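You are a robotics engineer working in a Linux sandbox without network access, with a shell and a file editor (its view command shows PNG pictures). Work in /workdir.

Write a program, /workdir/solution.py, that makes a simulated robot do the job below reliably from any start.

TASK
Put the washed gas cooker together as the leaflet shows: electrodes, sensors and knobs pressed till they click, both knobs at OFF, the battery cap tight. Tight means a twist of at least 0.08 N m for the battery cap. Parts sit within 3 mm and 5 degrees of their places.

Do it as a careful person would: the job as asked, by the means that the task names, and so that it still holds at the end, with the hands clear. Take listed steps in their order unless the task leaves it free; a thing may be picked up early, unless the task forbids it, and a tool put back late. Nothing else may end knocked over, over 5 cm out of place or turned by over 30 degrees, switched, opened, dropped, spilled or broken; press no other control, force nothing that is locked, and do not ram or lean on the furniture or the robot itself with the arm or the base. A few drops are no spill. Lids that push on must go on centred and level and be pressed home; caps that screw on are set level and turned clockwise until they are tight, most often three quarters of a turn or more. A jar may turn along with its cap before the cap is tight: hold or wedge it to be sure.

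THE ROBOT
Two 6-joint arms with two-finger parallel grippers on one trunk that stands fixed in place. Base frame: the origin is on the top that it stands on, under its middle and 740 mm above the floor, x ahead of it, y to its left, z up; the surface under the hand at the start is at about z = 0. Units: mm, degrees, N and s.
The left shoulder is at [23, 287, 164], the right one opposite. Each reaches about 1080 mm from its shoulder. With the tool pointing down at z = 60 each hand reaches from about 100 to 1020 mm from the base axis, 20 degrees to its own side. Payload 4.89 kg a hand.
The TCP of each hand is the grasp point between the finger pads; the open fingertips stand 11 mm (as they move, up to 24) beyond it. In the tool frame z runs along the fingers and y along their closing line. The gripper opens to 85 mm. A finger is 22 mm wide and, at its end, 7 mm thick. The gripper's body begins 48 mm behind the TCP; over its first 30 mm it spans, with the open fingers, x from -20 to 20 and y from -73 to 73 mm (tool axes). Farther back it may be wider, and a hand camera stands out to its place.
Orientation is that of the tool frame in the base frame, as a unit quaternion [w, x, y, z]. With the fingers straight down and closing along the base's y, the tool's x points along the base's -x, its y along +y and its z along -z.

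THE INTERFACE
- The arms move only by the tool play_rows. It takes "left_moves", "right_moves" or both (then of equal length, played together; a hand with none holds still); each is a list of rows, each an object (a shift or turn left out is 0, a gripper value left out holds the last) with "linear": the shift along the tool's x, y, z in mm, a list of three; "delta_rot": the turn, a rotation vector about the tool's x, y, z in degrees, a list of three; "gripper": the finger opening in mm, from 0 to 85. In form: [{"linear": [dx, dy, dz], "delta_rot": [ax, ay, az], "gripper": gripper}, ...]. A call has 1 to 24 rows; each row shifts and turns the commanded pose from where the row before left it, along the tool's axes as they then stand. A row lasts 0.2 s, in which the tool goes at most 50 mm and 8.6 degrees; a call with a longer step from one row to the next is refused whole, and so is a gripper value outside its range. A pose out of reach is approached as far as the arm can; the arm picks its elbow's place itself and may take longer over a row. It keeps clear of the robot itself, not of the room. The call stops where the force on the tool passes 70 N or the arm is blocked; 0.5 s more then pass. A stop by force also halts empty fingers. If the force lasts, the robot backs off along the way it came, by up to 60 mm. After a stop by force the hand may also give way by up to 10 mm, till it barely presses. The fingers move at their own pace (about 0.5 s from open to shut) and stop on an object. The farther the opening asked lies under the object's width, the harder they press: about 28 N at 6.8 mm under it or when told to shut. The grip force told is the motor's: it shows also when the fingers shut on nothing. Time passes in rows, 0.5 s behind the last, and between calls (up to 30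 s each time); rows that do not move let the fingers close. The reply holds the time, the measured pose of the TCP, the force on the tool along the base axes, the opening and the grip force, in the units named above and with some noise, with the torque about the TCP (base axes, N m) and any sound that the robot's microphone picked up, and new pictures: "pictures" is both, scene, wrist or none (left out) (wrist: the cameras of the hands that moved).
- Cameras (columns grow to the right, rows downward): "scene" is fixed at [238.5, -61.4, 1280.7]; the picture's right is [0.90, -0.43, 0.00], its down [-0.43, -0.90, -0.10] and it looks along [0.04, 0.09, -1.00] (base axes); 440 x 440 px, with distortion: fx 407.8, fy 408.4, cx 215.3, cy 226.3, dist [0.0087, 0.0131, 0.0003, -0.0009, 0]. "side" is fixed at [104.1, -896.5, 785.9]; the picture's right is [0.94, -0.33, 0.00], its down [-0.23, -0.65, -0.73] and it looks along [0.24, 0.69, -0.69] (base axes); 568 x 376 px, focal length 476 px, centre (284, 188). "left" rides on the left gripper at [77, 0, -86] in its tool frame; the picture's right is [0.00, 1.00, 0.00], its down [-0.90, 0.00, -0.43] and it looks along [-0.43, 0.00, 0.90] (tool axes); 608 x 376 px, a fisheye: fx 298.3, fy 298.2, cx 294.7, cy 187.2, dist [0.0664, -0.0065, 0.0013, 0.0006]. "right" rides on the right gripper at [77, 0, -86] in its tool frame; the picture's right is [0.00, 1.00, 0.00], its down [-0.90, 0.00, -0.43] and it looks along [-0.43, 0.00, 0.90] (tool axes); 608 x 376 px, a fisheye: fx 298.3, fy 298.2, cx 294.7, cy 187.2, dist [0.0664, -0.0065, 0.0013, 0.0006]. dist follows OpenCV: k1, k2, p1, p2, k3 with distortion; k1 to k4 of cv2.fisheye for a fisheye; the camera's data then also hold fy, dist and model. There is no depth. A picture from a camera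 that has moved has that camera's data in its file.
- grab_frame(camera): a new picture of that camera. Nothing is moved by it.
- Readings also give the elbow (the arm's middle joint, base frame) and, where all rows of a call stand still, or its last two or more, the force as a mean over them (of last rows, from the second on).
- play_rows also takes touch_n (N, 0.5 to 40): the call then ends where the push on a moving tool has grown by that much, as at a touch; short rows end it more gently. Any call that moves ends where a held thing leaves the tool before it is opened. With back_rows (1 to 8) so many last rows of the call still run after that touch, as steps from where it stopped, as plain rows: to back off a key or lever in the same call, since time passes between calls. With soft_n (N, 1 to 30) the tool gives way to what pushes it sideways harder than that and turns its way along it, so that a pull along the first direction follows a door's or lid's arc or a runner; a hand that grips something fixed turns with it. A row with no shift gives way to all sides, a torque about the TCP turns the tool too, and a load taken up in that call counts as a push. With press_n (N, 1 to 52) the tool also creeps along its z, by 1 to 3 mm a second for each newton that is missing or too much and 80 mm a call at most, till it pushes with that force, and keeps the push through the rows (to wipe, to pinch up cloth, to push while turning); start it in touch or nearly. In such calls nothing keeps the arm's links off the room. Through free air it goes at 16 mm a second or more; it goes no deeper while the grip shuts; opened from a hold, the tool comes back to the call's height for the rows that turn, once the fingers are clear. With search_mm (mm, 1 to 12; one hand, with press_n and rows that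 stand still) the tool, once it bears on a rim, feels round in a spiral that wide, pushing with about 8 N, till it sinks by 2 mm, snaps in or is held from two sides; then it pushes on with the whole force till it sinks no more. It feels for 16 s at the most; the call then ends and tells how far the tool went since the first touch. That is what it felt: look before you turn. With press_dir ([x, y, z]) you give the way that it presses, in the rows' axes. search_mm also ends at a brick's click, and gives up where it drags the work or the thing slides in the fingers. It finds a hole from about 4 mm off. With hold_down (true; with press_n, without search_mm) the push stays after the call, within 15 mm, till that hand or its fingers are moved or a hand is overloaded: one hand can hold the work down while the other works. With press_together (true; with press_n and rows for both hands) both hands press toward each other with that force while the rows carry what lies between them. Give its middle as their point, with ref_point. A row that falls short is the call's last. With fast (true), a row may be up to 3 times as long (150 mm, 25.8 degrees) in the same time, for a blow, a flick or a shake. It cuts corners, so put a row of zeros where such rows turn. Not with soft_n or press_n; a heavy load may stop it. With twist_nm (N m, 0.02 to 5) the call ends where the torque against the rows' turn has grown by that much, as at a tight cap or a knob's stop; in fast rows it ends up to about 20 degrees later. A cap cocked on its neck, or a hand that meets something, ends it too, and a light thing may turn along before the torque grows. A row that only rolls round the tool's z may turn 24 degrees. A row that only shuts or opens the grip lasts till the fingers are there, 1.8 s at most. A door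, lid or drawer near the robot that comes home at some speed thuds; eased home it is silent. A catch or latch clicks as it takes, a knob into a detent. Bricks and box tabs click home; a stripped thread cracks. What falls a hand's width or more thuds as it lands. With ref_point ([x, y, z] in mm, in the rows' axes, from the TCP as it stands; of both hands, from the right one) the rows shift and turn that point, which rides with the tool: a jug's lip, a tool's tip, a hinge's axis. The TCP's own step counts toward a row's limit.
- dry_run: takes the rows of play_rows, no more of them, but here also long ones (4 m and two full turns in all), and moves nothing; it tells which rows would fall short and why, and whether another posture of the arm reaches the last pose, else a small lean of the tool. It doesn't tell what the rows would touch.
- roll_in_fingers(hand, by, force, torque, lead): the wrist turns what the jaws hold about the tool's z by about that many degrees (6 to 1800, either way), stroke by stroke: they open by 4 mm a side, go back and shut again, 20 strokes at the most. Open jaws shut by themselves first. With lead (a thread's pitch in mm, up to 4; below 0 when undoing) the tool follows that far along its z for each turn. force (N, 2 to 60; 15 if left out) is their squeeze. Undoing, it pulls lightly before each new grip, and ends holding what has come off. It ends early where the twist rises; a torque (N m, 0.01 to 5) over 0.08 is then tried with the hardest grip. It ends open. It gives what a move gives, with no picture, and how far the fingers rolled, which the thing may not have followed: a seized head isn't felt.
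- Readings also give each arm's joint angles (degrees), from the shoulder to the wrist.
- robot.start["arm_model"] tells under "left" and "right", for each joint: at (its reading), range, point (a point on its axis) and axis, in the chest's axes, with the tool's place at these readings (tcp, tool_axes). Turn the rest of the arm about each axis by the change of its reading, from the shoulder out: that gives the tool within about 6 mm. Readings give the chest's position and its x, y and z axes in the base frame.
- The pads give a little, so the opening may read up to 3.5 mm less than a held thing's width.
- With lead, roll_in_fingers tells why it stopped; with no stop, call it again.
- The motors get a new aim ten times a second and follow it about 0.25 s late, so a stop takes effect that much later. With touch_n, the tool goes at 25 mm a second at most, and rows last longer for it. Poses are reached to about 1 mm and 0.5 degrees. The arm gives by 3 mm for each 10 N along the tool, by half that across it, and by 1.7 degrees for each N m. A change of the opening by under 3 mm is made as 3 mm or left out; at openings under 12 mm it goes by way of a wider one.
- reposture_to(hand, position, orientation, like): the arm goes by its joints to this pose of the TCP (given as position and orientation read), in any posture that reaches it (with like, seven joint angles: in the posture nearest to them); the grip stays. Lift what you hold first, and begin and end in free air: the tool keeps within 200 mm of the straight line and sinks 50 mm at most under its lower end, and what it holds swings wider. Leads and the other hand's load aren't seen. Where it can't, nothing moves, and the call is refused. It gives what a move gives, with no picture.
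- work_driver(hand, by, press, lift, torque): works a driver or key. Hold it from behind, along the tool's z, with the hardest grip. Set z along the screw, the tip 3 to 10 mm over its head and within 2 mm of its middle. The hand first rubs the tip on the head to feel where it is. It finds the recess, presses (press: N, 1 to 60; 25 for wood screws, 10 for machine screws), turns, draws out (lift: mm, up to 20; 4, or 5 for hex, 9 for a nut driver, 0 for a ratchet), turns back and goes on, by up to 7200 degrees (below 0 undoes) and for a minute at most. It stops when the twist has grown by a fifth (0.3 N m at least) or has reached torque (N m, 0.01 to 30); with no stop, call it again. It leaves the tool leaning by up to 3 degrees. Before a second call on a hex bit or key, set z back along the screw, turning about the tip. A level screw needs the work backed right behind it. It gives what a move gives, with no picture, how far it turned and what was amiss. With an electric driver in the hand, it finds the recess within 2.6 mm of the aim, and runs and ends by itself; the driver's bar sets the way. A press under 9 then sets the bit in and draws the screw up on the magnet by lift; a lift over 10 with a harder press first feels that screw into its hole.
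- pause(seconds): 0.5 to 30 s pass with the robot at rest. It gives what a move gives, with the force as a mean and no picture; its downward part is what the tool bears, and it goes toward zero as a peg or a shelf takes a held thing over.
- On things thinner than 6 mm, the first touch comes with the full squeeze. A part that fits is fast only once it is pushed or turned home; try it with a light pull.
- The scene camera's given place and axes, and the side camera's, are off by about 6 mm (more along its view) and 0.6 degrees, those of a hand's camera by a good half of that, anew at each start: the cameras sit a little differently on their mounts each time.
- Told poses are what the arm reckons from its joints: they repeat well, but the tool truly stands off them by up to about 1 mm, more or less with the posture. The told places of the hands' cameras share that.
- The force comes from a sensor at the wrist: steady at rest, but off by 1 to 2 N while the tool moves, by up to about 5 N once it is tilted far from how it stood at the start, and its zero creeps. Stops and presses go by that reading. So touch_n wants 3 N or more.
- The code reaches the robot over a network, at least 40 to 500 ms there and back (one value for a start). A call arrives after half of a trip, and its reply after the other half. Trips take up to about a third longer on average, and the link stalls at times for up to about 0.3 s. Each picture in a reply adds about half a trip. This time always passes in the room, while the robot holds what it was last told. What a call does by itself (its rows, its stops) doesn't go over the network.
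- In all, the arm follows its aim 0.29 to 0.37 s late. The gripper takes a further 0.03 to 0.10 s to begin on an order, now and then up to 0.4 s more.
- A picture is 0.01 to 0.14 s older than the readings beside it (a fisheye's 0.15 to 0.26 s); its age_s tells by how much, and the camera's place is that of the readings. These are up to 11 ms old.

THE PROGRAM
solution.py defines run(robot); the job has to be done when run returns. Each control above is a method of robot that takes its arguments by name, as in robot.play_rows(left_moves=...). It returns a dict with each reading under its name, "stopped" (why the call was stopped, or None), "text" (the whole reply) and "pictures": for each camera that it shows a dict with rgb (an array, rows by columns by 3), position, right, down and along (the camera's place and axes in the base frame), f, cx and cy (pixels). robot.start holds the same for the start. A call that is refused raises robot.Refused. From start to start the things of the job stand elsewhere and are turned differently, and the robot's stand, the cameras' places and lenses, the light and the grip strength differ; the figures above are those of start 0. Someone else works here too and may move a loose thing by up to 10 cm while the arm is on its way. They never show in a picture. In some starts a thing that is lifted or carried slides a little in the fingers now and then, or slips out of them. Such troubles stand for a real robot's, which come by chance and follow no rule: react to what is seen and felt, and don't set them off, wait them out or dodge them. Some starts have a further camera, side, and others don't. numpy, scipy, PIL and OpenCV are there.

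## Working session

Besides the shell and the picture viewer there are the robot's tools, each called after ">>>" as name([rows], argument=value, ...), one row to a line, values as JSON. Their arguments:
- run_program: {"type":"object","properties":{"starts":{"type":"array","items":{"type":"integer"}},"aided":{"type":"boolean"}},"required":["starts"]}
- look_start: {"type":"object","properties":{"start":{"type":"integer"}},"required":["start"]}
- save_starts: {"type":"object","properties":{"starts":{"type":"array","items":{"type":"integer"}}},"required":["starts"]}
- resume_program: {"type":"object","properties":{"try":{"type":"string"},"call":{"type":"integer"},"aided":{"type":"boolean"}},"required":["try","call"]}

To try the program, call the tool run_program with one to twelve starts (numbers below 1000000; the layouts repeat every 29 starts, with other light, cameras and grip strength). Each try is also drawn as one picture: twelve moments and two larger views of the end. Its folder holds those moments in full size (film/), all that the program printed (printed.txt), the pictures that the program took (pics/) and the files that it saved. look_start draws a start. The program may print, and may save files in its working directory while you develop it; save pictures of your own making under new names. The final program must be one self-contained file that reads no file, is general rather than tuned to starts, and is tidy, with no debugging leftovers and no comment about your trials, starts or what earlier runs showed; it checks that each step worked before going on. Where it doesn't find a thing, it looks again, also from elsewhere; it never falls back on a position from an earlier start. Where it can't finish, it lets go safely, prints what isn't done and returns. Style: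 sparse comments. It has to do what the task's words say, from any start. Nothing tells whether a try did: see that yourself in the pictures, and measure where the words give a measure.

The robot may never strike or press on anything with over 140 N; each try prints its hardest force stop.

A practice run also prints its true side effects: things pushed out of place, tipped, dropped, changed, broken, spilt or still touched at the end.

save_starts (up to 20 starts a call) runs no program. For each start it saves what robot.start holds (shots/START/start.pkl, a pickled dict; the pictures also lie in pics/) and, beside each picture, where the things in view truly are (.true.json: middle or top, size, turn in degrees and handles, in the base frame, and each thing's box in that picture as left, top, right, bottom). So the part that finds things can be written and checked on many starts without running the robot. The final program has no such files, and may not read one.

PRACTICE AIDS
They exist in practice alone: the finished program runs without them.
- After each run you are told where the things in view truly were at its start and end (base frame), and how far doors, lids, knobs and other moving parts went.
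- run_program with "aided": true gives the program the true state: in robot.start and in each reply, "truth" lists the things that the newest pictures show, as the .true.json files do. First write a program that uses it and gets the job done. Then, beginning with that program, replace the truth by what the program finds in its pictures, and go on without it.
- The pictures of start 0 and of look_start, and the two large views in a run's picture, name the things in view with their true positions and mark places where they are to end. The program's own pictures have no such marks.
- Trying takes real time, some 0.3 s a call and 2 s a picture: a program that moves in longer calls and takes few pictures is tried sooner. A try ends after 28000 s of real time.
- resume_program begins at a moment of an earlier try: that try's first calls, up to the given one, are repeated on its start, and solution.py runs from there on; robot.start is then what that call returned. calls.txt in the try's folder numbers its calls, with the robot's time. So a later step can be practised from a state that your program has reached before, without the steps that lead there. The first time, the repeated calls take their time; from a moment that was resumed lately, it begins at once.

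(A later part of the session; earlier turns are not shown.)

```bash
cd /workdir && cat src/d_parts.py
```

```text
# ---------------------------------------------------------------- the cooker and its parts
# The cooker's frame lies in the middle of its plate, x to the rear, y to the left.

def tube(bore, radius, height):
    return Shape((bore, 0), (radius, 0), (radius, height), (bore, height))


def facing(yaw, lean=0.0, roll=0.0):
    """A hand that points down. Its camera trails the heading yaw; a positive lean lifts the camera."""
    return turn(Z, yaw) @ turn(X, roll) @ turn(Y, lean) @ DOWN


@dataclass
class Hold:
    """A way to grip a part: the tool's pose in the part's frame.

    The hand comes along its fingers from back mm away. Shutting may shift the part: the tool then has the pose shut."""
    pose: np.ndarray
    width: float
    opening: float
    cost: float = 0
    shut: np.ndarray = None
    back: float = 0

    @property
    def carrying(self):
        return replace(self, pose=self.pose if self.shut is None else self.shut,
                       opening=min(self.opening, self.width + 13, self.width * 2.5))

    def turned(self, T, cost=0):
        return replace(self, pose=T @ self.pose, shut=T @ self.carrying.pose, cost=self.cost + cost)


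@dataclass(eq=False)
class Kind:
    """A round part. The fingers reach down its widest wall to the height reach; entry is the depth of its seat."""
    name: str
    colour: str
    shape: Shape
    reach: float
    entry: float
    push: float = 6
    turns = np.arange(0, 360, 15)
    look_back = 55
    drop = 0
    round = True

    @property
    def clicks(self):
        return self.push >= 20

    @property
    def thickness(self):
        """What lies between the fingers."""
        return 2 * self.shape.radius if self.shape.bore < 30 else 5

    @property
    def wall(self):
        """The heights between which the part is widest."""
        heights = self.shape.profile[self.shape.profile[:, 0] > self.shape.radius - 1.5, 1]
        return heights.min(), heights.max()

    @property
    def reversal(self):
        """Turns the part upside down about the middle of its widest wall."""
        return shift(z=sum(self.wall)) @ turn(X, 180)

    def edges(self, eye):
        return self.shape.edges(eye)

    def outline(self, eye):
        edges = self.edges(eye)
        return edges[edges[:, 2] > 0.45 * self.shape.height] if eye[2] > 2 * norm(eye[:2]) else edges

    def skin(self, eye):
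        """Points on the surface that show the part's colour."""
        p = self.shape.profile
        if abs(eye[2]) < 0.4 * norm(eye[:2]):
            return compass(heading_of(eye) + np.arange(-35, 36, 5)) * self.shape.radius + Z * np.mean(self.wall)
        areas = (p[:, 0] ** 2 - np.roll(p[:, 0], -1) ** 2) * np.sign(eye[2])
        return circle(*(p + np.roll(p, -1, 0))[areas.argmax()] / 2, count=24)[:, :3]

    def patches(self, eye):
        return [(self.colour, self.skin(eye))]

    def corners(self):
        return self.shape.corners

    def hull(self):
        r, h = self.shape.radius, self.shape.height
        return np.vstack([circle(r, z, count=int(max(6, r / 2)))[:, :3] for z in (0, h)])

    def pieces(self):
        """Convex pieces that together cover the part."""
        if self.shape.bore < 30:
            return [self.hull()]
        return [np.vstack([compass([a, a + 22.5]) * r + z * Z for r, z in self.shape.profile])
                for a in np.arange(0, 360, 22.5)]

    def bears(self, T, xy):
        return norm(xy - T[:2, 3]) < self.shape.radius

    def posts(self, T):
        """The part as obstacles."""
        if tilt_of(T) < 4:
            return self.upright_posts(T)
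        return [(x, y, 0, 3, z) for x, y, z in apply(T, self.corners())]

    def upright_posts(self, T):
        return self.shape.posts(T[:3, 3])

    def laid(self, T):
        """The part in the attitude T with its middle over the origin and its lowest point at z = 0."""
        x, y, _ = apply(T, Z * self.shape.height / 2)
        return shift(-x, -y, -apply(T, self.corners())[:, 2].min()) @ T

    def restings(self):
        return [shift()]

    def tumblings(self):
        """Attitudes that stand for all in which the part may lie after a fall."""
        return [self.laid(turn(Z, yaw) @ turn(Y, -tilt)) for tilt, count in (
            (0, 1), (14, 6), (28, 10), (45, 12), (66, 12), (90, 12)) for yaw in np.arange(count) * 360 / count]

    def alikes(self, T):
        """The poses that have much the same outline, the likeliest first."""
        return [T, T @ self.reversal]

    def across(self, reach, lean, room=13):
        width = 2 * self.shape.radius
        corner = np.sign(lean) * np.interp(abs(lean), (0, 12, 22, 42, 55), (0, 3, 7, 7, 9))
        drop = (11 - abs(corner)) * np.sin(np.radians(abs(lean)))
        pose = shift(z=reach + drop) @ facing(0, lean) @ shift(x=corner, z=-fingertip(width))
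        return Hold(pose, width, min(width + room, 85), abs(lean) / 4)

    def holds(self, thing):
        """Grips that serve to fit the part."""
        holds = [self.across(self.reach, lean) for lean in (0, 12, 22, 32, 42, -12, -22, -32)]
        return holds[:1] + [hold.turned(shift(), 12 * (self in (KNOB, BATTERY_CAP))) for hold in holds[1:]]

    def shifting_holds(self, thing, rng=None):
        """Grips that only lift the part out of a tight place, or turn it over."""
        low, high = self.wall
        holds = [self.across(reach, lean, room).turned(shift(), cost + (13 - room) / 2)
                 for reach, cost in ((low + 1.2, 0), (max(high - 9, low + 2.5), 3), (high - 3.5, 9))
                 for lean in (0, 22, -22, 42, -42, 60, -52) for room in (13, 6)]
        return [hold.turned(self.reversal) for hold in holds] if thing.overturned else holds


class SpillRing(Kind):
    """Too wide for the jaws; it hangs level when the pads lie flat on its sloping wall."""
    look_back = 85
    drop = 4.5

    @property
    def reversal(self):
        return shift(z=self.shape.height) @ turn(X, 180)

    def pinch(self, roll, depth):
        """A hand that rolls less than the wall slopes gets deeper; the ring then swings until its wall lies flat."""
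        width = 5 + (41 - roll) / 5.5
        pose = shift(y=-self.shape.radius, z=14.2) @ facing(0, roll=roll) @ shift(y=width / 2 - 0.7, z=depth - fingertip(5))
        shut = shift(y=1.35 - self.shape.radius, z=14.2) @ facing(0, roll=41) @ shift(z=depth - fingertip(5))
        return [Hold(pose @ T, 5, width + 7.5, cost, shut @ T) for T, cost in ((shift(), 0), (turn(Z, 180), 1))]

    def holds(self, thing):
        return self.pinch(8, 12)

    def shifting_holds(self, thing, rng=None):
        middle = shift(y=-(self.shape.bore + 8.4), z=7.4)
        if thing.overturned:
            return [hold.turned(middle @ turn(X, 180) @ inverse(middle)) for hold in self.pinch(41, 7)]
        return self.holds(thing) + [hold.turned(shift(), cost) for roll, depth, cost in (
            (-5, 11, 4), (22, 10, 6), (8, 8.5, 12), (35, 7.5, 14)) for hold in self.pinch(roll, depth)]


class PanSupport(Kind):
    """A ring with four fins; it is gripped by one of them."""
    turns = np.arange(0, 360, 90)
    look_back = 120
    round = False

    def edges(self, eye):
        edges = [self.shape.edges(eye - 10.5 * Z) + np.r_[10.5 * Z, 0, 0, 0]]
        for yaw in self.turns:
            T = turn(Z, yaw)
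            near = 2.55 * np.sign(apply(inverse(T), eye)[1])
            edges.append(moved(T, np.vstack([
                segment((31, -near, 58.3), (75, -near, 58.3)), segment((31, near, 46.8), (65, near, 46.8)),
                segment((30.5, -2, 58.3), (30.5, 2, 58.3), 1.3), segment((75.3, -2, 58.3), (75.3, 2, 58.3), 1.3)])))
        return np.vstack(edges)

    def skin(self, eye):
        return super().skin(eye) + 10.5 * Z

    def corners(self):
        fins = [compass(self.turns) * r + z * Z for r, z in [(72, 0), (75, 38)] + [(r, 58) for r in range(31, 76, 11)]]
        return np.vstack(fins + [super().corners() + 10.5 * Z])

    def hull(self):
        return np.vstack([circle(76, 10, count=32)[:, :3]] + [compass(self.turns) * 74 + z * Z for z in (0, 58)])

    def pieces(self):
        fin = [(x, y, z) for y in (-3, 3) for x, z in ((30, 46), (30, 59), (76, 59), (76, 46))]
        leg = list(itertools.product((65, 76), (-3, 3), (0, 59)))
        return ([piece + 10.5 * Z for piece in super().pieces()]
                + [apply(turn(Z, yaw), piece) for yaw in self.turns for piece in (fin, leg)])

    def upright_posts(self, T):
        fins = apply(T, [out * r for out in compass(self.turns) for r in range(33, 76, 8)])
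        return [(*T[:2, 3], 67, 76, T[2, 3] + 18)] + [(x, y, 0, 4.5, z + 59) for x, y, z in fins]

    def restings(self):
        return [turn(Z, yaw) for yaw in range(0, 90, 6)]

    def alikes(self, T):
        return [T @ turn(Z, yaw) for yaw in range(0, 90, 10)]

    def holds(self, thing):
        return [Hold(shift(x=-43, z=self.reach) @ facing(yaw, lean) @ shift(z=-fingertip(5)), 5, 20, cost)
                for yaw, lean, cost in ((0, 0, 0), (180, 0, 2), (0, 20, 5), (0, -20, 5), (180, 20, 6), (180, -20, 6))]

    def shifting_holds(self, thing, rng=None):
        return self.holds(thing) + [Hold(shift(x=-60, z=47) @ facing(yaw, lean) @ shift(z=-fingertip(5)), 5, 20, 9)
                                    for yaw in (0, 180) for lean in (0, 45, -45)]


class Rod(Kind):
    """A slim part. Lying (x up), it is gripped with a leaning hand, so that it can be stood up."""

    def skin(self, eye):
        spots = compass(heading_of(eye) + np.array([-25, 0, 25])) * self.shape.radius
        return np.vstack([spots + Z * z for z in (17, 20, 23, 26)])

    def patches(self, eye):
        top = circle(self.shape.radius * 0.7, self.shape.profile[:, 1][-4], count=12)[:, :3]
        flank = [(self.colour, self.skin(eye))] * int(eye[2] < 5 * norm(eye[:2]))
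        return flank + [('white' if self is BATTERY else self.colour, top)] * int(eye[2] > 2 * norm(eye[:2]))

    def posts(self, T):
        if tilt_of(T) < 20:
            return self.upright_posts(T)
        spots = apply(T, np.outer(np.linspace(0.1, 0.9, 6) * self.shape.height, Z))
        return [(x, y, 0, self.shape.radius, z + self.shape.radius) for x, y, z in spots]

    def restings(self):
        return [self.laid(turn(Z, yaw) @ LYING) for yaw in range(0, 360, 15)] + [shift()] * (self is BATTERY)

    def tumblings(self):
        return [self.laid(turn(Z, yaw) @ turn(Y, -slope) @ LYING) for slope, yaws in (
            (0, range(0, 180, 15)), (22, range(0, 360, 15)), (48, range(0, 360, 30))) for yaw in yaws] + [shift()]

    def alikes(self, T):
        return super().alikes(T) if tilt_of(T) > 25 else [T]

    def holds(self, thing):
        if not thing.lying:
            return super().holds(thing)
        r, holds = self.shape.radius, []
        for lean in (30, 25, 36, 42, 20):
            along = self.reach + min(1.8 * r / np.tan(np.radians(lean)), 19.5)
            pose = shift(0.5 - r, 0, along) @ inverse(LYING) @ facing(180, -lean) @ shift(x=-11, z=-fingertip(2 * r))
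            holds.append(Hold(pose, 2 * r, 2 * r + 9, abs(lean - 30) / 3))
        return holds

    def lying_hold(self, yaw, lean, aside, room=9):
        """A grip whose closing line is turned by yaw from across the part. The part lies aside of the pads' middle."""
        r, length, askew = self.shape.radius, self.shape.height, abs(wrap(yaw, 180))
        (cos, sin, _), (upright, slanted, _) = compass([askew, lean])
        width = 2 * r if askew <= 45 else length * sin
        opening = max(2 * r, min(length, 22 / max(cos, 0.1)) * sin + 2 * r * cos * (askew < 70)) + room
        depth = (r - 0.5 - 11 * abs(slanted) + aside * slanted) / upright
        pose, shut = (shift(z=length * (0.56 if askew < 45 else 0.5)) @ inverse(LYING) @ facing(a, lean)
                      @ shift(x=aside, z=depth - fingertip(width))
                      for a in (yaw, yaw - wrap(yaw, 180) * (askew <= 45)))
        cost = np.interp(askew, (0, 30, 45, 60, 75, 90), (0, 3, 12, 14, 6, 5)) + abs(lean) / 5 + (9 - room)
        return Hold(pose, width, opening, cost + abs(aside - 7 * np.sign(lean)) / 2, shut)

    def shifting_holds(self, thing, rng=None):
        """A lying part may be lifted across its width, by its ends, or askew. With rng, the grips are drawn at
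        random from all that would do."""
        if not thing.lying:
            return super().shifting_holds(thing)
        askew = [(0, 0), (0, 5), (15, 7), (30, 7), (42, 7), (55, 7)]
        across = askew + [(0, 12), (15, 0), (30, 12)]
        by_ends = [(0, 0), (0, 4.5), (0, 8), (10, 5), (10, -2), (25, 7), (42, 8), (55, 8)]
        styles = {0: across, 15: askew, 30: askew, 45: askew[:4], 60: askew[:2], 75: askew[:2], 90: by_ends}
        grips = [(yaw, *style) for yaw in range(0, 360, 15) for lean, aside in styles[abs(wrap(yaw, 180))]
                 for style in {(lean, aside), (-lean, -aside)}]
        if rng:
            drawn = np.column_stack([rng.uniform(0, 360, 1500), rng.normal(0, 16, 1500), rng.uniform(-14, 14, 1500)])
            grips = [(*grip, 5.5) for grip in drawn if self.grasps(*grip)]
        holds = [self.lying_hold(*grip) for grip in grips]
        return holds + [hold.turned(shift(x=self.shape.radius - 2), 10) for hold in holds if thing.perched]

    def grasps(self, yaw, lean, aside):
        """Whether both pads would meet the lying part."""
        askew = abs(wrap(yaw, 180))
        swing = np.cos(np.radians(askew)) * self.shape.height / 2 * (askew > 45)
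        lift = 11 * abs(np.sin(np.radians(lean))) - (aside - swing * np.sign(lean)) * np.sin(np.radians(lean))
        return abs(aside) + swing < (14 - askew / 6 if askew <= 45 else 10) and lift < self.shape.radius - 1.5


class Rack(Kind):
    round = False

    def restings(self):
        return [turn(Z, yaw) for yaw in range(-90, 90, 3)]

    def bears(self, T, xy):
        return np.all(np.abs((xy - T[:2, 3]) @ T[:2, :2]) < (18, 90), -1)

    def skin(self, eye):
        return np.array([(x, y, 17.8) for x in (-11, 11) for y in range(-80, 81, 20)])

    def hull(self):
        return np.array(list(itertools.product((-18, 18), range(-90, 91, 45), (0, 17.8))))

    def edges(self, eye):
        corners = [(18, 90, 17.8), (-18, 90, 17.8), (-18, -90, 17.8), (18, -90, 17.8)]
        return np.vstack([segment(a, b, 5) for a, b in zip(corners, np.roll(corners, 1, 0))]
                         + [circle(2.5, 17.8, (0, y), 10) for y in RACK_HOLES])

    def upright_posts(self, T):
        return [(x, y, 0, 7, 18) for x, y, _ in apply(T, [(x, y, 0) for x in (-11.5, 0, 11.5)
                                                          for y in np.linspace(-84, 84, 21)])]


# Redness, yellowness and lightness against the table's wood: the usual values and their spread.
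COLOURS = {'navy': ((-0.17, -0.39, -1.05), (0.06, 0.1, 0.35)), 'black': ((-0.1, -0.19, -0.8), (0.06, 0.08, 0.35)),
           'grey': ((-0.12, -0.21, 0.1), (0.06, 0.08, 0.4)), 'white': ((-0.1, -0.17, 0.3), (0.06, 0.08, 0.3)),
           'brass': ((0.04, 0.26, 0), (0.09, 0.2, 0.45)), 'copper': ((0.26, 0.1, -0.25), (0.11, 0.13, 0.4)),
           'red': ((0.8, -0.1, -0.5), (0.35, 0.2, 0.5)), 'wood': ((0.08, 0.03, 0), (0.08, 0.1, 0.4)),
           'blue': ((-0.2, -0.3, -0.85), (0.17, 0.22, 0.35))}
PLANES = np.array([4, 8, 13, 18, 24, 50, 58, 66, 70, 75, 80, 85, 112, 120])
LYING = turn(Z, 180) @ turn(Y, -90)
PINS = SENSOR, ELECTRODE = [
    Rod(name, colour, Shape((0, 0), (2.1, 0), (2.1, 9), (4.4, 9), (4.4, 28), (tip, 28), (tip, 33), (0, 33)), 12.5, 9, 24)
    for name, colour, tip in (('flame sensor', 'copper', 1.8), ('spark electrode', 'white', 1.2))]
BATTERY = Rod('battery', 'blue', Shape((0, 0), (7, 0), (7, 48.7), (2.5, 48.7), (2.5, 50), (0, 50)), 40, 42)
BATTERY_CAP = Kind('battery cap', 'red', tube(0, 14.1, 23.8), 8, 11, 4)
BEZEL = Kind('knob bezel', 'grey', Shape((9, 0), (26.4, 0), (26.2, 7), (9, 8.1)), 1.2, 9)
KNOB = Kind('gas knob', 'black', Shape((0, 0), (19.1, 0), (17.7, 23.7), (0, 23.7)), 8, 15, 24)
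PAN_SUPPORT = PanSupport('pan support', 'black', tube(67.6, 75.5, 7), 43, 8)
RACK = Rack('rack', 'wood', tube(0, 18, 18), 0, 0)
RACK_HOLES = (-72, -36, 36, 72)


class Burner:
    def __init__(self, size, y, grown):
        self.centre = np.array([40, y, 0])
        g = grown
        self.disc = Shape((0, 0), (38.8 + g, 0), (38.8 + g, 5.1), (10, 6), (10, 15), (8.4, 17), (0, 17))
        self.sockets = [self.centre + compass(a) * (31.45 + g) for a in (-45, 45)]
        self.cups = self.centre + compass([0, 90, 180, 270]) * 72
        self.stem = np.array([-83, y, 0])
        self.spill_ring = SpillRing(f'{size} spill ring', 'navy', Shape(
            (40.25 + g, 1), (46 + g, 0), (55.9 + g, 14.2), (53.5 + g, 14.2)), 0, 42)
        collar = [(21, 14.7), (20.8, 20.2), (18.2, 20.4), (18.2, 15), (10.9, 15)] if g else [
            (13.5, 14.5), (13.4, 19.8), (11.2, 20)]
        self.head = Kind(f'{size} burner head', 'grey', Shape(
            (10.9, 0), (21.9 + g, 0), (21.9 + g, 14.6), *collar), 3, 12)
        self.flame_ring = Kind(f'{size} flame ring', 'brass', Shape(
            (14.4 + g, 0), (22 + g, 0), (22 + g, 11.5), (15.3 + g, 11)), 2, 7)
        self.cap = Kind(f'{size} burner cap', 'black', Shape(
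            (0, 0), (13 + g, 0), (13 + g, 6.5), (22 + g, 6.5), (22 + g, 14), (0, 14)), 7.5, 8)


BURNERS = [Burner('large', 103, 7.05), Burner('small', -103, 0)]
PLATE = np.array([(130, 209.7, 0), (-130, 209.7, 0), (-130, -209.7, 0), (130, -209.7, 0)])
PLATE_HEIGHT = 61.5
PLATE_RIM = np.vstack([segment(a, b, 6) for a, b in zip(PLATE, np.roll(PLATE, 1, 0))])
BODY = np.vstack([PLATE_RIM[:, :3], PLATE_RIM[:, :3] - PLATE_HEIGHT * Z])
SOCKET, CUP, BATTERY_TUBE = tube(2.6, 5.8, 15.4), tube(6.2, 8.2, 6.6), tube(7.7, 10, 8.1)
STEM = Shape((0, 0), (8.35, 0), (8.35, 6.2), (3, 8), (3, 23.5), (0, 23.5))
FITTINGS = [(BATTERY_TUBE, np.array([-83, 0, 0]))] + [
    fitting for b in BURNERS for fitting in [(b.disc, b.centre), (STEM, b.stem)]
    + [(SOCKET, p) for p in b.sockets] + [(CUP, p) for p in b.cups]]


def cooker_edges(eye):
    return np.vstack([PLATE_RIM] + [circle(3, 0, (-116.3, b.centre[1])) for b in BURNERS]
                     + [shape.edges(eye - p) + np.r_[p, 0, 0, 0] for shape, p in FITTINGS])


@dataclass(eq=False)
class Seat:
    """Where a part belongs, in the cooker's frame."""
    kind: Kind
    pose: np.ndarray
    thing: object = None


def seats():
    """All places, in the leaflet's order."""
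    out = [Seat(kind, frame(b.sockets[i] + 6.5 * Z)) for i, kind in enumerate((SENSOR, ELECTRODE)) for b in BURNERS]
    for name, z in (('spill_ring', 0), ('head', 6), ('flame_ring', 20.6), ('cap', 25.6)):
        out += [Seat(getattr(b, name), frame(b.centre + z * Z)) for b in BURNERS]
    out += [Seat(PAN_SUPPORT, frame(b.centre)) for b in BURNERS]
    out += [Seat(BEZEL, frame(b.stem)) for b in BURNERS] + [Seat(BATTERY, shift(-83, 0, -29.5))]
    return out + [Seat(KNOB, frame(b.stem + 9.6 * Z, 180 * Z)) for b in BURNERS] + [Seat(BATTERY_CAP, shift(-83, 0, 0))]


@dataclass(eq=False)
class Thing:
    kind: Kind
    pose: np.ndarray
    score: float = 1
    seated: bool = False
    doubted: bool = False
    fast: bool = False
    pushed: bool = False

    @property
    def lying(self):
        return isinstance(self.kind, Rod) and 25 < tilt_of(self.pose) < 155

    @property
    def overturned(self):
        return not self.lying and tilt_of(self.pose) > 112

    @property
    def perched(self):
        """Whether it rests askew or on something else."""
        if self.lying:
            return self.middle[2] > self.kind.shape.radius + 3
        return tilt_of(self.pose) > 7

    @property
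    def middle(self):
        return apply(self.pose, Z * self.kind.shape.height / 2)

    def sits_at(self, goal):
        D = inverse(goal) @ self.pose
        turned = abs(wrap(heading_of(D[:3, 0]), 90 if self.kind is PAN_SUPPORT else 360))
        if turned > 5 and self.kind in (PAN_SUPPORT, KNOB):
            return False
        aside = inverse(goal)[:3] @ np.r_[self.middle, 1] - Z * self.kind.shape.height / 2
        return norm(aside[:2]) < 2.7 and abs(aside[2]) < 3 and tilt_of(D) < (9 if self.kind in PINS else 4.5)

    def edges(self, eye):
        """A slim part that stands in the rack shows only what is above it."""
        edges = self.kind.edges(eye)
        racked = isinstance(self.kind, Rod) and not self.lying and 2 < self.pose[2, 3] < 12
        return edges[edges[:, 2] + self.pose[2, 3] > 17.5] if racked else edges

    def turned(self):
        """The poses that look alike, or nearly."""
        return [self.pose] if self.lying else [self.pose @ turn(Z, a) for a in self.kind.turns]
```

```bash
cd /workdir && cat src/h_scout.py src/hh_track.py
```

```text
# ---------------------------------------------------------------- looking round

class Scout:
    """Finds the cooker and the parts with the hands' cameras."""
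    FOUND, SURE = 0.3, 0.45

    def __init__(self, bench):
        self.bench = bench
        self.mistaken = []

    def get_bearings(self):
        bench, start = self.bench, self.bench.robot.start
        views = [hand.view(start) for hand in bench.hands]
        for name in {'scene', 'side'} & set(start['pictures']):
            views.append(View(start['pictures'][name]))
            views[-1].hide_balls(np.vstack([hand.balls() for hand in bench.hands] + [MAST]))
        bench.cooker, _ = find_cooker(views, (300, -600), (620, 700), 4)
        cells, views = self.table_cells(), []
        wanted = np.ones(len(cells))
        for hand, least in zip(self.nearest_first(bench.hands, bench.cooker[:3, 3]), (18, 5)):
            bench.park(hand.other)
            self.calibrate(hand) or self.calibrate(hand, 30)
            if hand.calibrated:
                views += self.look_over(hand, cells, wanted, 225, least)
        if not bench.ready_hands:
            raise Trouble('the cooker is not to be seen')
        self.identify(views, cells)
        for thing in bench.loose:
            if thing.score < self.SURE and thing in bench.things:
                bench.things.remove(thing)
                self.search(thing.middle, 50)
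        if bench.missing():
            self.search()

    @staticmethod
    def nearest_first(hands, point):
        return sorted(hands, key=lambda hand: norm(hand.arm.base - point))

    def calibrate(self, hand, twist=0):
        """Looks at the cooker from three sides to learn both its place and how the camera sits on the hand."""
        bench, views = self.bench, []
        middle = bench.cooker[:3, 3]
        toward = compass(heading_of(hand.arm.base - middle))
        for yaw in np.array([90, 0, -90]) + twist:
            poses = bench.reachable(hand, [shift(*(middle + toward * d)[:2], 225) @ facing(yaw + t)
                                           for d in range(20, 270, 60) for t in (0, 20, -20)])
            if poses:
                with suppress(Trouble):
                    views.append(bench.travel(hand, poses[0][0], 85, look=True))
        if len(views) < 3:
            return False

        def prepare(x):
            for view in views:
                view.remount(x[4:])

        C, _ = find_cooker(views, middle[:2] - 110, middle[:2] + 110, 2)
        x, met, seen = fit(views, cooker_edges, lambda x: C @ upright(*x[:4]), np.zeros(10),
                           (5, 5, 0.4, 2, 3, 3, 4, 0.4, 0.4, 0.4), (10, 8, 6, 4, 3, 2, 2, 1.5), prepare)
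        print('calibrated', hand.side, np.round((C @ upright(*x[:4]))[:3, 3], 1), np.round(x[4:], 2), round(met, 2), round(seen, 2))  #D
        if met > 0.45:
            bench.move_cooker(C @ upright(*x[:4]))
            hand.mount, hand.calibrated = x[4:], True
        return met > 0.45

    def table_cells(self):
        bench = self.bench
        cells = Chart((10, -600), (780, 601), 25).points(5).reshape(-1, 3) + bench.cooker[1, 3] * Y
        local = apply(inverse(bench.cooker), cells)
        free = (np.abs(local[:, 1]) > 220) | (local[:, 0] < -140)
        for x, y, radius in [(*hand.arm.base[:2], 85) for hand in bench.hands] + [(0, 0, 75)]:
            free &= norm(cells[:, :2] - [x, y]) > radius
        return cells[free]

    def look_over(self, hand, cells, wanted, height, least):
        """Takes pictures as long as one shows enough of the cells that are still wanted."""
        bench, views = self.bench, []
        low, high = cells.min(0) - bench.rng.uniform(0, 80, 3), cells.max(0) + 80
        options = bench.reachable(hand, [
            shift(x, y, height) @ facing(yaw) for x in np.arange(low[0], high[0], 80)
            for y in np.arange(low[1], high[1], 80) for yaw in range(0, 360, 45)])
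        if not options or wanted.sum() < least:
            return views
        blank = View(bench.robot.start['pictures'][hand.side], hand.first_pose)
        blank.hide_fingers(85)
        covers = np.array([sharpness(blank.eye, spots).clip(0, 1) * blank.shows(spots) for spots in (
            apply(blank.tool @ inverse(T), cells) for T, _ in options)])
        while True:
            gains = covers @ wanted / (1 + np.abs(np.array([q for _, q in options]) - hand.joints).max(1) / 300)
            i = gains.argmax()
            if gains[i] < least:
                return views
            covers[i] = 0
            with suppress(Trouble):
                bench.park(hand.other)
                view = bench.travel(hand, options[i][0], 85, look=True)
                views.append(view)
                wanted *= 1 - 0.9 * sharpness(view.eye, cells).clip(0, 1) * self.of_table(view).shows(cells)

    def of_table(self, view):
        return view.without(apply(self.bench.cooker, BODY))

    def search(self, near=None, radius=150):
        """Looks afresh round a point, or over the whole table."""
        cells, views = self.table_cells(), []
        if near is not None:
            cells = cells[norm(cells[:, :2] - near[:2]) < radius]
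        wanted = np.ones(len(cells))
        if len(cells):
            for hand in sorted(self.bench.ready_hands, key=lambda hand: hand.parked):
                views += self.look_over(hand, cells, wanted, *((200, 5) if near is None else (170, 2)))
            self.identify(views, cells)

    def look_down_on(self, hand, point, T):
        """A picture from right above a point, taken with the hand as near to the pose T as may be."""
        options = self.bench.reachable(hand, [
            shift(*point + compass(yaw) * 60 + height * Z) @ facing(yaw, lean) for height in (65, 100, 140)
            for yaw in range(0, 360, 20) for lean in (0, -20)])
        if not options:
            return None
        costs = [np.abs(q - hand.arm.joints(T)).max() + 2 * P[2, 3] - 500 * (P[2, 2] < -0.99) for P, q in options]
        return self.bench.travel(hand, options[np.argmin(costs)][0], look=True)

    def spot(self, thing, view):
        """Where a picture shows a lying part that may have rolled or turned a little; and how well."""
        kind, middle = thing.kind, thing.middle
        restings = [shift(z=middle[2] - kind.shape.radius) @ T for T in kind.restings()[:24]]
        poses = Search([view], middle[:2] - 60, middle[:2] + 60).candidates(
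            kind, restings, lambda xy: norm(xy - middle[:2]) < 12, 1)
        return max((judge(Thing(kind, T), [view]) for T in [thing.pose] + poses), key=lambda found: found[1] or 0)

    def vacant(self, xy):
        bench = self.bench
        local = apply(inverse(bench.cooker), np.dstack([xy, 0 * xy[..., 0]]))
        free = (np.abs(local[..., 1]) > PLATE[0, 1] + 2) | (local[..., 0] < -PLATE[0, 0] - 2)
        free &= np.abs(xy[..., 1] - bench.cooker[1, 3]) < 595
        for x, y, bore, radius, _ in [post for t in bench.loose for post in t.kind.posts(t.pose)]:
            window = np.ix_(np.abs(xy[:, 0, 0] - x) < radius, np.abs(xy[0, :, 1] - y) < radius)
            away = norm(xy[window] - [x, y])
            free[window] &= (away > radius) | (away < bore)
        return free

    def perches(self, kind, views):
        """Where a slim part may be if it is not on the table: in the rack, or lying on another part."""
        poses = []
        for host in self.bench.loose:
            if host.kind is RACK:
                holes = [(0, 0, 4)] if kind is BATTERY else [(0, y, 9) for y in RACK_HOLES]
                poses += [host.pose @ shift(*hole) for hole in holes]
            if kind is not BATTERY and not isinstance(host.kind, Rod) and host.kind.shape.bore < 30:
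                corners = apply(host.pose, host.kind.hull())
                search = Search(views, corners.min(0)[:2] - 30, corners.max(0)[:2] + 30)
                restings = [shift(z=corners[:, 2].max()) @ T for T in kind.restings()]
                poses += search.candidates(kind, restings, lambda xy: host.kind.bears(host.pose, xy), 2)
        return poses

    def identify(self, views, cells):
        """Forgets the things that have left their places, and seeks all that are missing."""
        bench, views = self.bench, [self.of_table(view) for view in views]
        low, high = cells.min(0)[:2] - 40, cells.max(0)[:2] + 40
        for thing in bench.loose:
            if norm((cells - thing.middle)[:, :2]).min() < 30 and (judge(thing, views)[1] or 1) < 0.15:
                print('  gone', thing.kind.name, np.round(thing.middle), judge(thing, views)[1])  #D
                bench.things.remove(thing)
        search = Search(views, low, high)
        self.seek([kind for kind in bench.missing() if not isinstance(kind, Rod)], views, search)
        self.seek([kind for kind in bench.missing() if kind is BATTERY], views, search)
        known = [apply(thing.pose, piece) for thing in bench.loose for piece in thing.kind.pieces()]
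        self.seek([kind for kind in bench.missing() if kind in PINS], views,
                  Search([view.without(*known) for view in views], low, high))
        print('  missing', [k.name for k in bench.missing()], len(views))  #D

    def seek(self, wanted, views, search):
        """Shares the spots where something seems to be among the wanted kinds, so that they fit best in all."""
        sites = []
        for kind in dict.fromkeys(wanted):
            for T in search.candidates(kind, kind.restings(), self.vacant, 10 if kind in PINS else 6):
                self.note_site(sites, Thing(kind, T), search.views, 0.7 if kind is BATTERY and tilt_of(T) > 45 else 1)
            for T in self.perches(kind, views) if isinstance(kind, Rod) else []:
                self.note_site(sites, Thing(kind, T), views, 0.9)
        scores = np.array([[site[kind].score if kind in site else 0 for site in sites] for kind in wanted], ndmin=2)
        for i, j in zip(*linear_sum_assignment(scores, maximize=True)):
            if scores[i, j] > 0:
                self.bench.add(sites[j][wanted[i]])
                t = self.bench.things[-1]; print('  found', t.kind.name, np.round(t.middle), round(heading_of(t.pose[:3, 2 * t.lying])), round(t.score, 2))  #D

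    def note_site(self, sites, thing, views, trust):
        """A site holds, for each kind of part, the best guess at one spot."""
        def beside(other):
            return norm((other.middle - thing.middle)[:2]) < 9 + min(t.kind.shape.radius for t in (thing, other)) / 3

        thing.pose, score = judge(thing, views)
        thing.score = trust * (score or 0) * 0.7 ** sum(t.kind is thing.kind and beside(t) for t in self.mistaken)
        if thing.score > self.FOUND and not any(beside(t) for t in self.bench.loose if isinstance(t.kind, Rod)):
            site = next((site for site in sites if any(map(beside, site.values()))), None)
            if site is None:
                sites.append({thing.kind: thing})
            elif thing.kind not in site or thing.score > site[thing.kind].score:
                site[thing.kind] = thing


# ---------------------------------------------------------------- parts that have gone astray

class Tracker(Scout):
    """Finds a part again that was moved or has fallen, and may lie any way up, on the table or on the cooker."""
    LEAD, FALLEN = 0.15, 0.33
    fruitless = 0

    def seek_again(self, thing):
        bench = self.bench
        if bench.over_cooker(thing.middle) or thing.perched:
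            return self.hunt(thing)
        lacking = bench.missing().count(thing.kind)
        bench.things.remove(thing)
        self.search(thing.middle)
        if bench.missing().count(thing.kind) > lacking:
            self.examine(thing.kind, thing.middle)

    def hunt(self, thing, keep=False):
        self.bench.things.remove(thing)
        if not self.examine(thing.kind, thing.middle):
            self.bench.add(thing) if keep else self.comb(thing.kind, thing.middle, 330)

    def search_everywhere(self, kind):
        self.search()
        if not any(thing.kind is kind for thing in self.bench.loose):
            self.fruitless += not self.comb(kind, self.bench.cooker[:3, 3], 1500)

    def comb(self, kind, centre, radius):
        """Looks over the table round a point, then closely at whatever may be the part, and at the cooker."""
        bench, cells, views = self.bench, self.table_cells(), []
        cells = cells[norm((cells - centre)[:, :2]) < radius]
        wanted = np.ones(len(cells))
        for hand in sorted(bench.ready_hands, key=lambda hand: hand.parked):
            views += self.look_over(hand, cells, wanted, 200, 3)
        bench.robot.note_hunt(self, 'comb', kind, centre, len(views))  #D
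        tiles = np.unique(((cells - centre)[:, :2] / 240).round(), axis=0) * 240 + centre[:2]
        leads = [lead for tile in tiles for lead in self.fallen(kind, views, tile, on_cooker=False)[:1]]
        leads = sorted((lead for lead in leads if lead.score > self.LEAD), key=lambda lead: -lead.score)
        halves = [apply(bench.cooker, burner.centre * Y) for burner in BURNERS]
        spots = [lead.middle for lead in leads[:3]] + [half for half in halves if norm(half - centre) < radius]
        return any(self.examine(kind, spot) for spot in spots)

    def examine(self, kind, spot):
        """Looks at a spot from all sides; tells whether the part lies about there."""
        for _ in range(2):
            views = self.look_round(spot)
            self.bench.robot.note_hunt(self, 'examine', kind, spot, len(views))  #D
            found = self.fallen(kind, views, spot[:2])
            if not found or found[0].score < self.LEAD or norm((found[0].middle - spot)[:2]) < 70:
                break
            spot = found[0].middle
        if found and found[0].score > self.FALLEN:
            self.bench.add(found[0])
            return True
        return False

    def look_round(self, spot):
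        bench, views = self.bench, []
        height = 185 if bench.over_cooker(spot, 60) else 150
        for hand in sorted(bench.ready_hands, key=lambda hand: hand.parked):
            for side in heading_of(hand.arm.base - spot) + np.array([-135, -45, 45, 135]) if len(views) < 3 else ():
                options = bench.reachable(hand, [
                    shift(*(spot + compass(side) * away + compass(side + twist) * 77)[:2], height + rise)
                    @ facing(side + twist) for rise in (0, 45, 90) for away in (100, 55, 10)
                    for twist in (180, 150, 210, 115, 245)])
                with suppress(Trouble):
                    bench.park(hand.other)
                    views += [bench.travel(hand, T, 85, look=True) for T, _ in options[:1]]
        return views

    def unexplained(self, view):
        """The view without the edges of all that is known to be there."""
        bench, view = self.bench, view.without()
        for T, edges in [(bench.cooker, cooker_edges)] + [(thing.pose, thing.edges) for thing in bench.things]:
            rows = moved(T, edges(apply(inverse(T), view.eye)))
            ends = [view.project(rows[:, :3] + half * rows[:, 3:]) for half in (-2.5, 2.5)]
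            cv2.polylines(view.free, np.stack(ends, 1).round().astype(np.int32), False, 0, 3)
        return view

    def fallen(self, kind, views, spot, on_cooker=True):
        """Guesses at where the part lies round a spot, the best first."""
        bench, found, reach = self.bench, [], 130 + kind.shape.radius + 10
        views = [view for view in views if norm(view.eye[:2] - spot) < 400]
        plate = apply(bench.cooker, PLATE_RIM[:, :3])
        for view in views:
            view.wood = tone_of(view.without(apply(bench.cooker, BODY)), self.table_cells())
        views = [self.unexplained(view) for view in views]
        for floor, heights in ((0, (0, 8, 16)), (PLATE_HEIGHT, (0, 6, 14, 22, 32, 40)))[:1 + on_cooker]:
            def allowed(xy):
                return (np.abs(xy - spot).max(-1) < 130) & (bench.over_cooker(xy) == bool(floor))

            some = views if floor else [view.without(plate) for view in views]
            search = Search(some, spot - reach, spot + reach, floor + np.arange(2, 170, 4))
            if some and allowed(search.charts[2].xy).any():
                restings = [shift(z=floor + z) @ T for z in heights for T in kind.tumblings()]
                poses = search.candidates(kind, restings, allowed, 6)
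                poses += [bench.cooker @ seat.pose for seat in bench.seats if floor and seat.kind is kind and not seat.thing]
                found += [self.weigh(Thing(kind, T), some, floor) for T in poses]
        found.sort(key=lambda thing: -thing.score)
        for t in found[:3]: print('  fallen?', np.round(t.middle), 'tilt', round(tilt_of(t.pose)), round(t.score, 2), getattr(t, 'why', ''))  #D
        return found

    def weigh(self, thing, views, floor):
        """Fits a part in all six degrees of freedom, either way up, and scores it."""
        kind, views = thing.kind, best_views(thing, views, 4, 0.15)
        centre, loose = shift(z=kind.shape.height / 2), (3, 3, 3, 12, 12, 0.001 if kind.round else 10)
        if len(views) < 2:
            return replace(thing, score=0)

        def fitted(T, spans):
            def pose_of(x):
                return T @ centre @ frame(x[:3], x[3:]) @ inverse(centre)

            x, met, seen = fit(views, kind.edges, pose_of, np.zeros(6), loose, spans)
            return pose_of(x), met, seen

        results = []
        for start in kind.alikes(fitted(thing.pose, (7, 5, 4, 3))[0]):
            T, met, seen = fitted(start, (4, 3, 2, 1.5, 1.5))
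            guess, lowest = Thing(kind, T), apply(T, kind.corners())[:, 2].min() - floor
            colours = [colour_match(kind, T, view, view.wood) for view in views]
            guess.score = met * min(seen / 0.5, 1) ** 0.5 * (0.15 + 0.85 * max(colours)) ** 0.4
            guess.score *= 1 if lowest > -3 or floor else 0.3
            stem = np.mean([stem_contrast(view, T) for view in views]) if kind in PINS and guess.lying else 0
            guess.why = np.round([met, seen, max(colours), lowest, stem], 2)  #D
            results.append((guess.score * (0.9 if guess.overturned else 1) + stem, guess))
        guess = max(results, key=lambda result: result[0])[1]
        guess.why = guess.why, np.round([r[0] for r in results], 2)  #D
        guess.pose = self.at_rest(guess, floor)
        if kind is KNOB and tilt_of(guess.pose) < 30:
            guess.pose = line_up_knob(views[0], guess.pose)[0]
        return guess

    @staticmethod
    def at_rest(thing, floor):
        """The pose set level if it is nearly so, and down on the floor if it nearly touches it."""
        kind, axis = thing.kind, thing.pose[:3, 2]
        tilt = tilt_of(thing.pose)
        tilt = next((level for level in (0, 90, 180) if abs(tilt - level) < 5), tilt)
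        spin = turn(Z, 180) if kind.round else np.eye(4)
        T = turn(Z, heading_of(axis)) @ turn(Y, tilt) @ spin
        if not kind.round:
            T = T @ turn(Z, heading_of((inverse(T) @ thing.pose)[:3, 0]))
        T = shift(*thing.middle) @ T @ shift(z=-kind.shape.height / 2)
        lowest = apply(T, kind.corners())[:, 2].min() - floor
        return shift(z=-lowest) @ T if abs(lowest) < 2.5 else T
```

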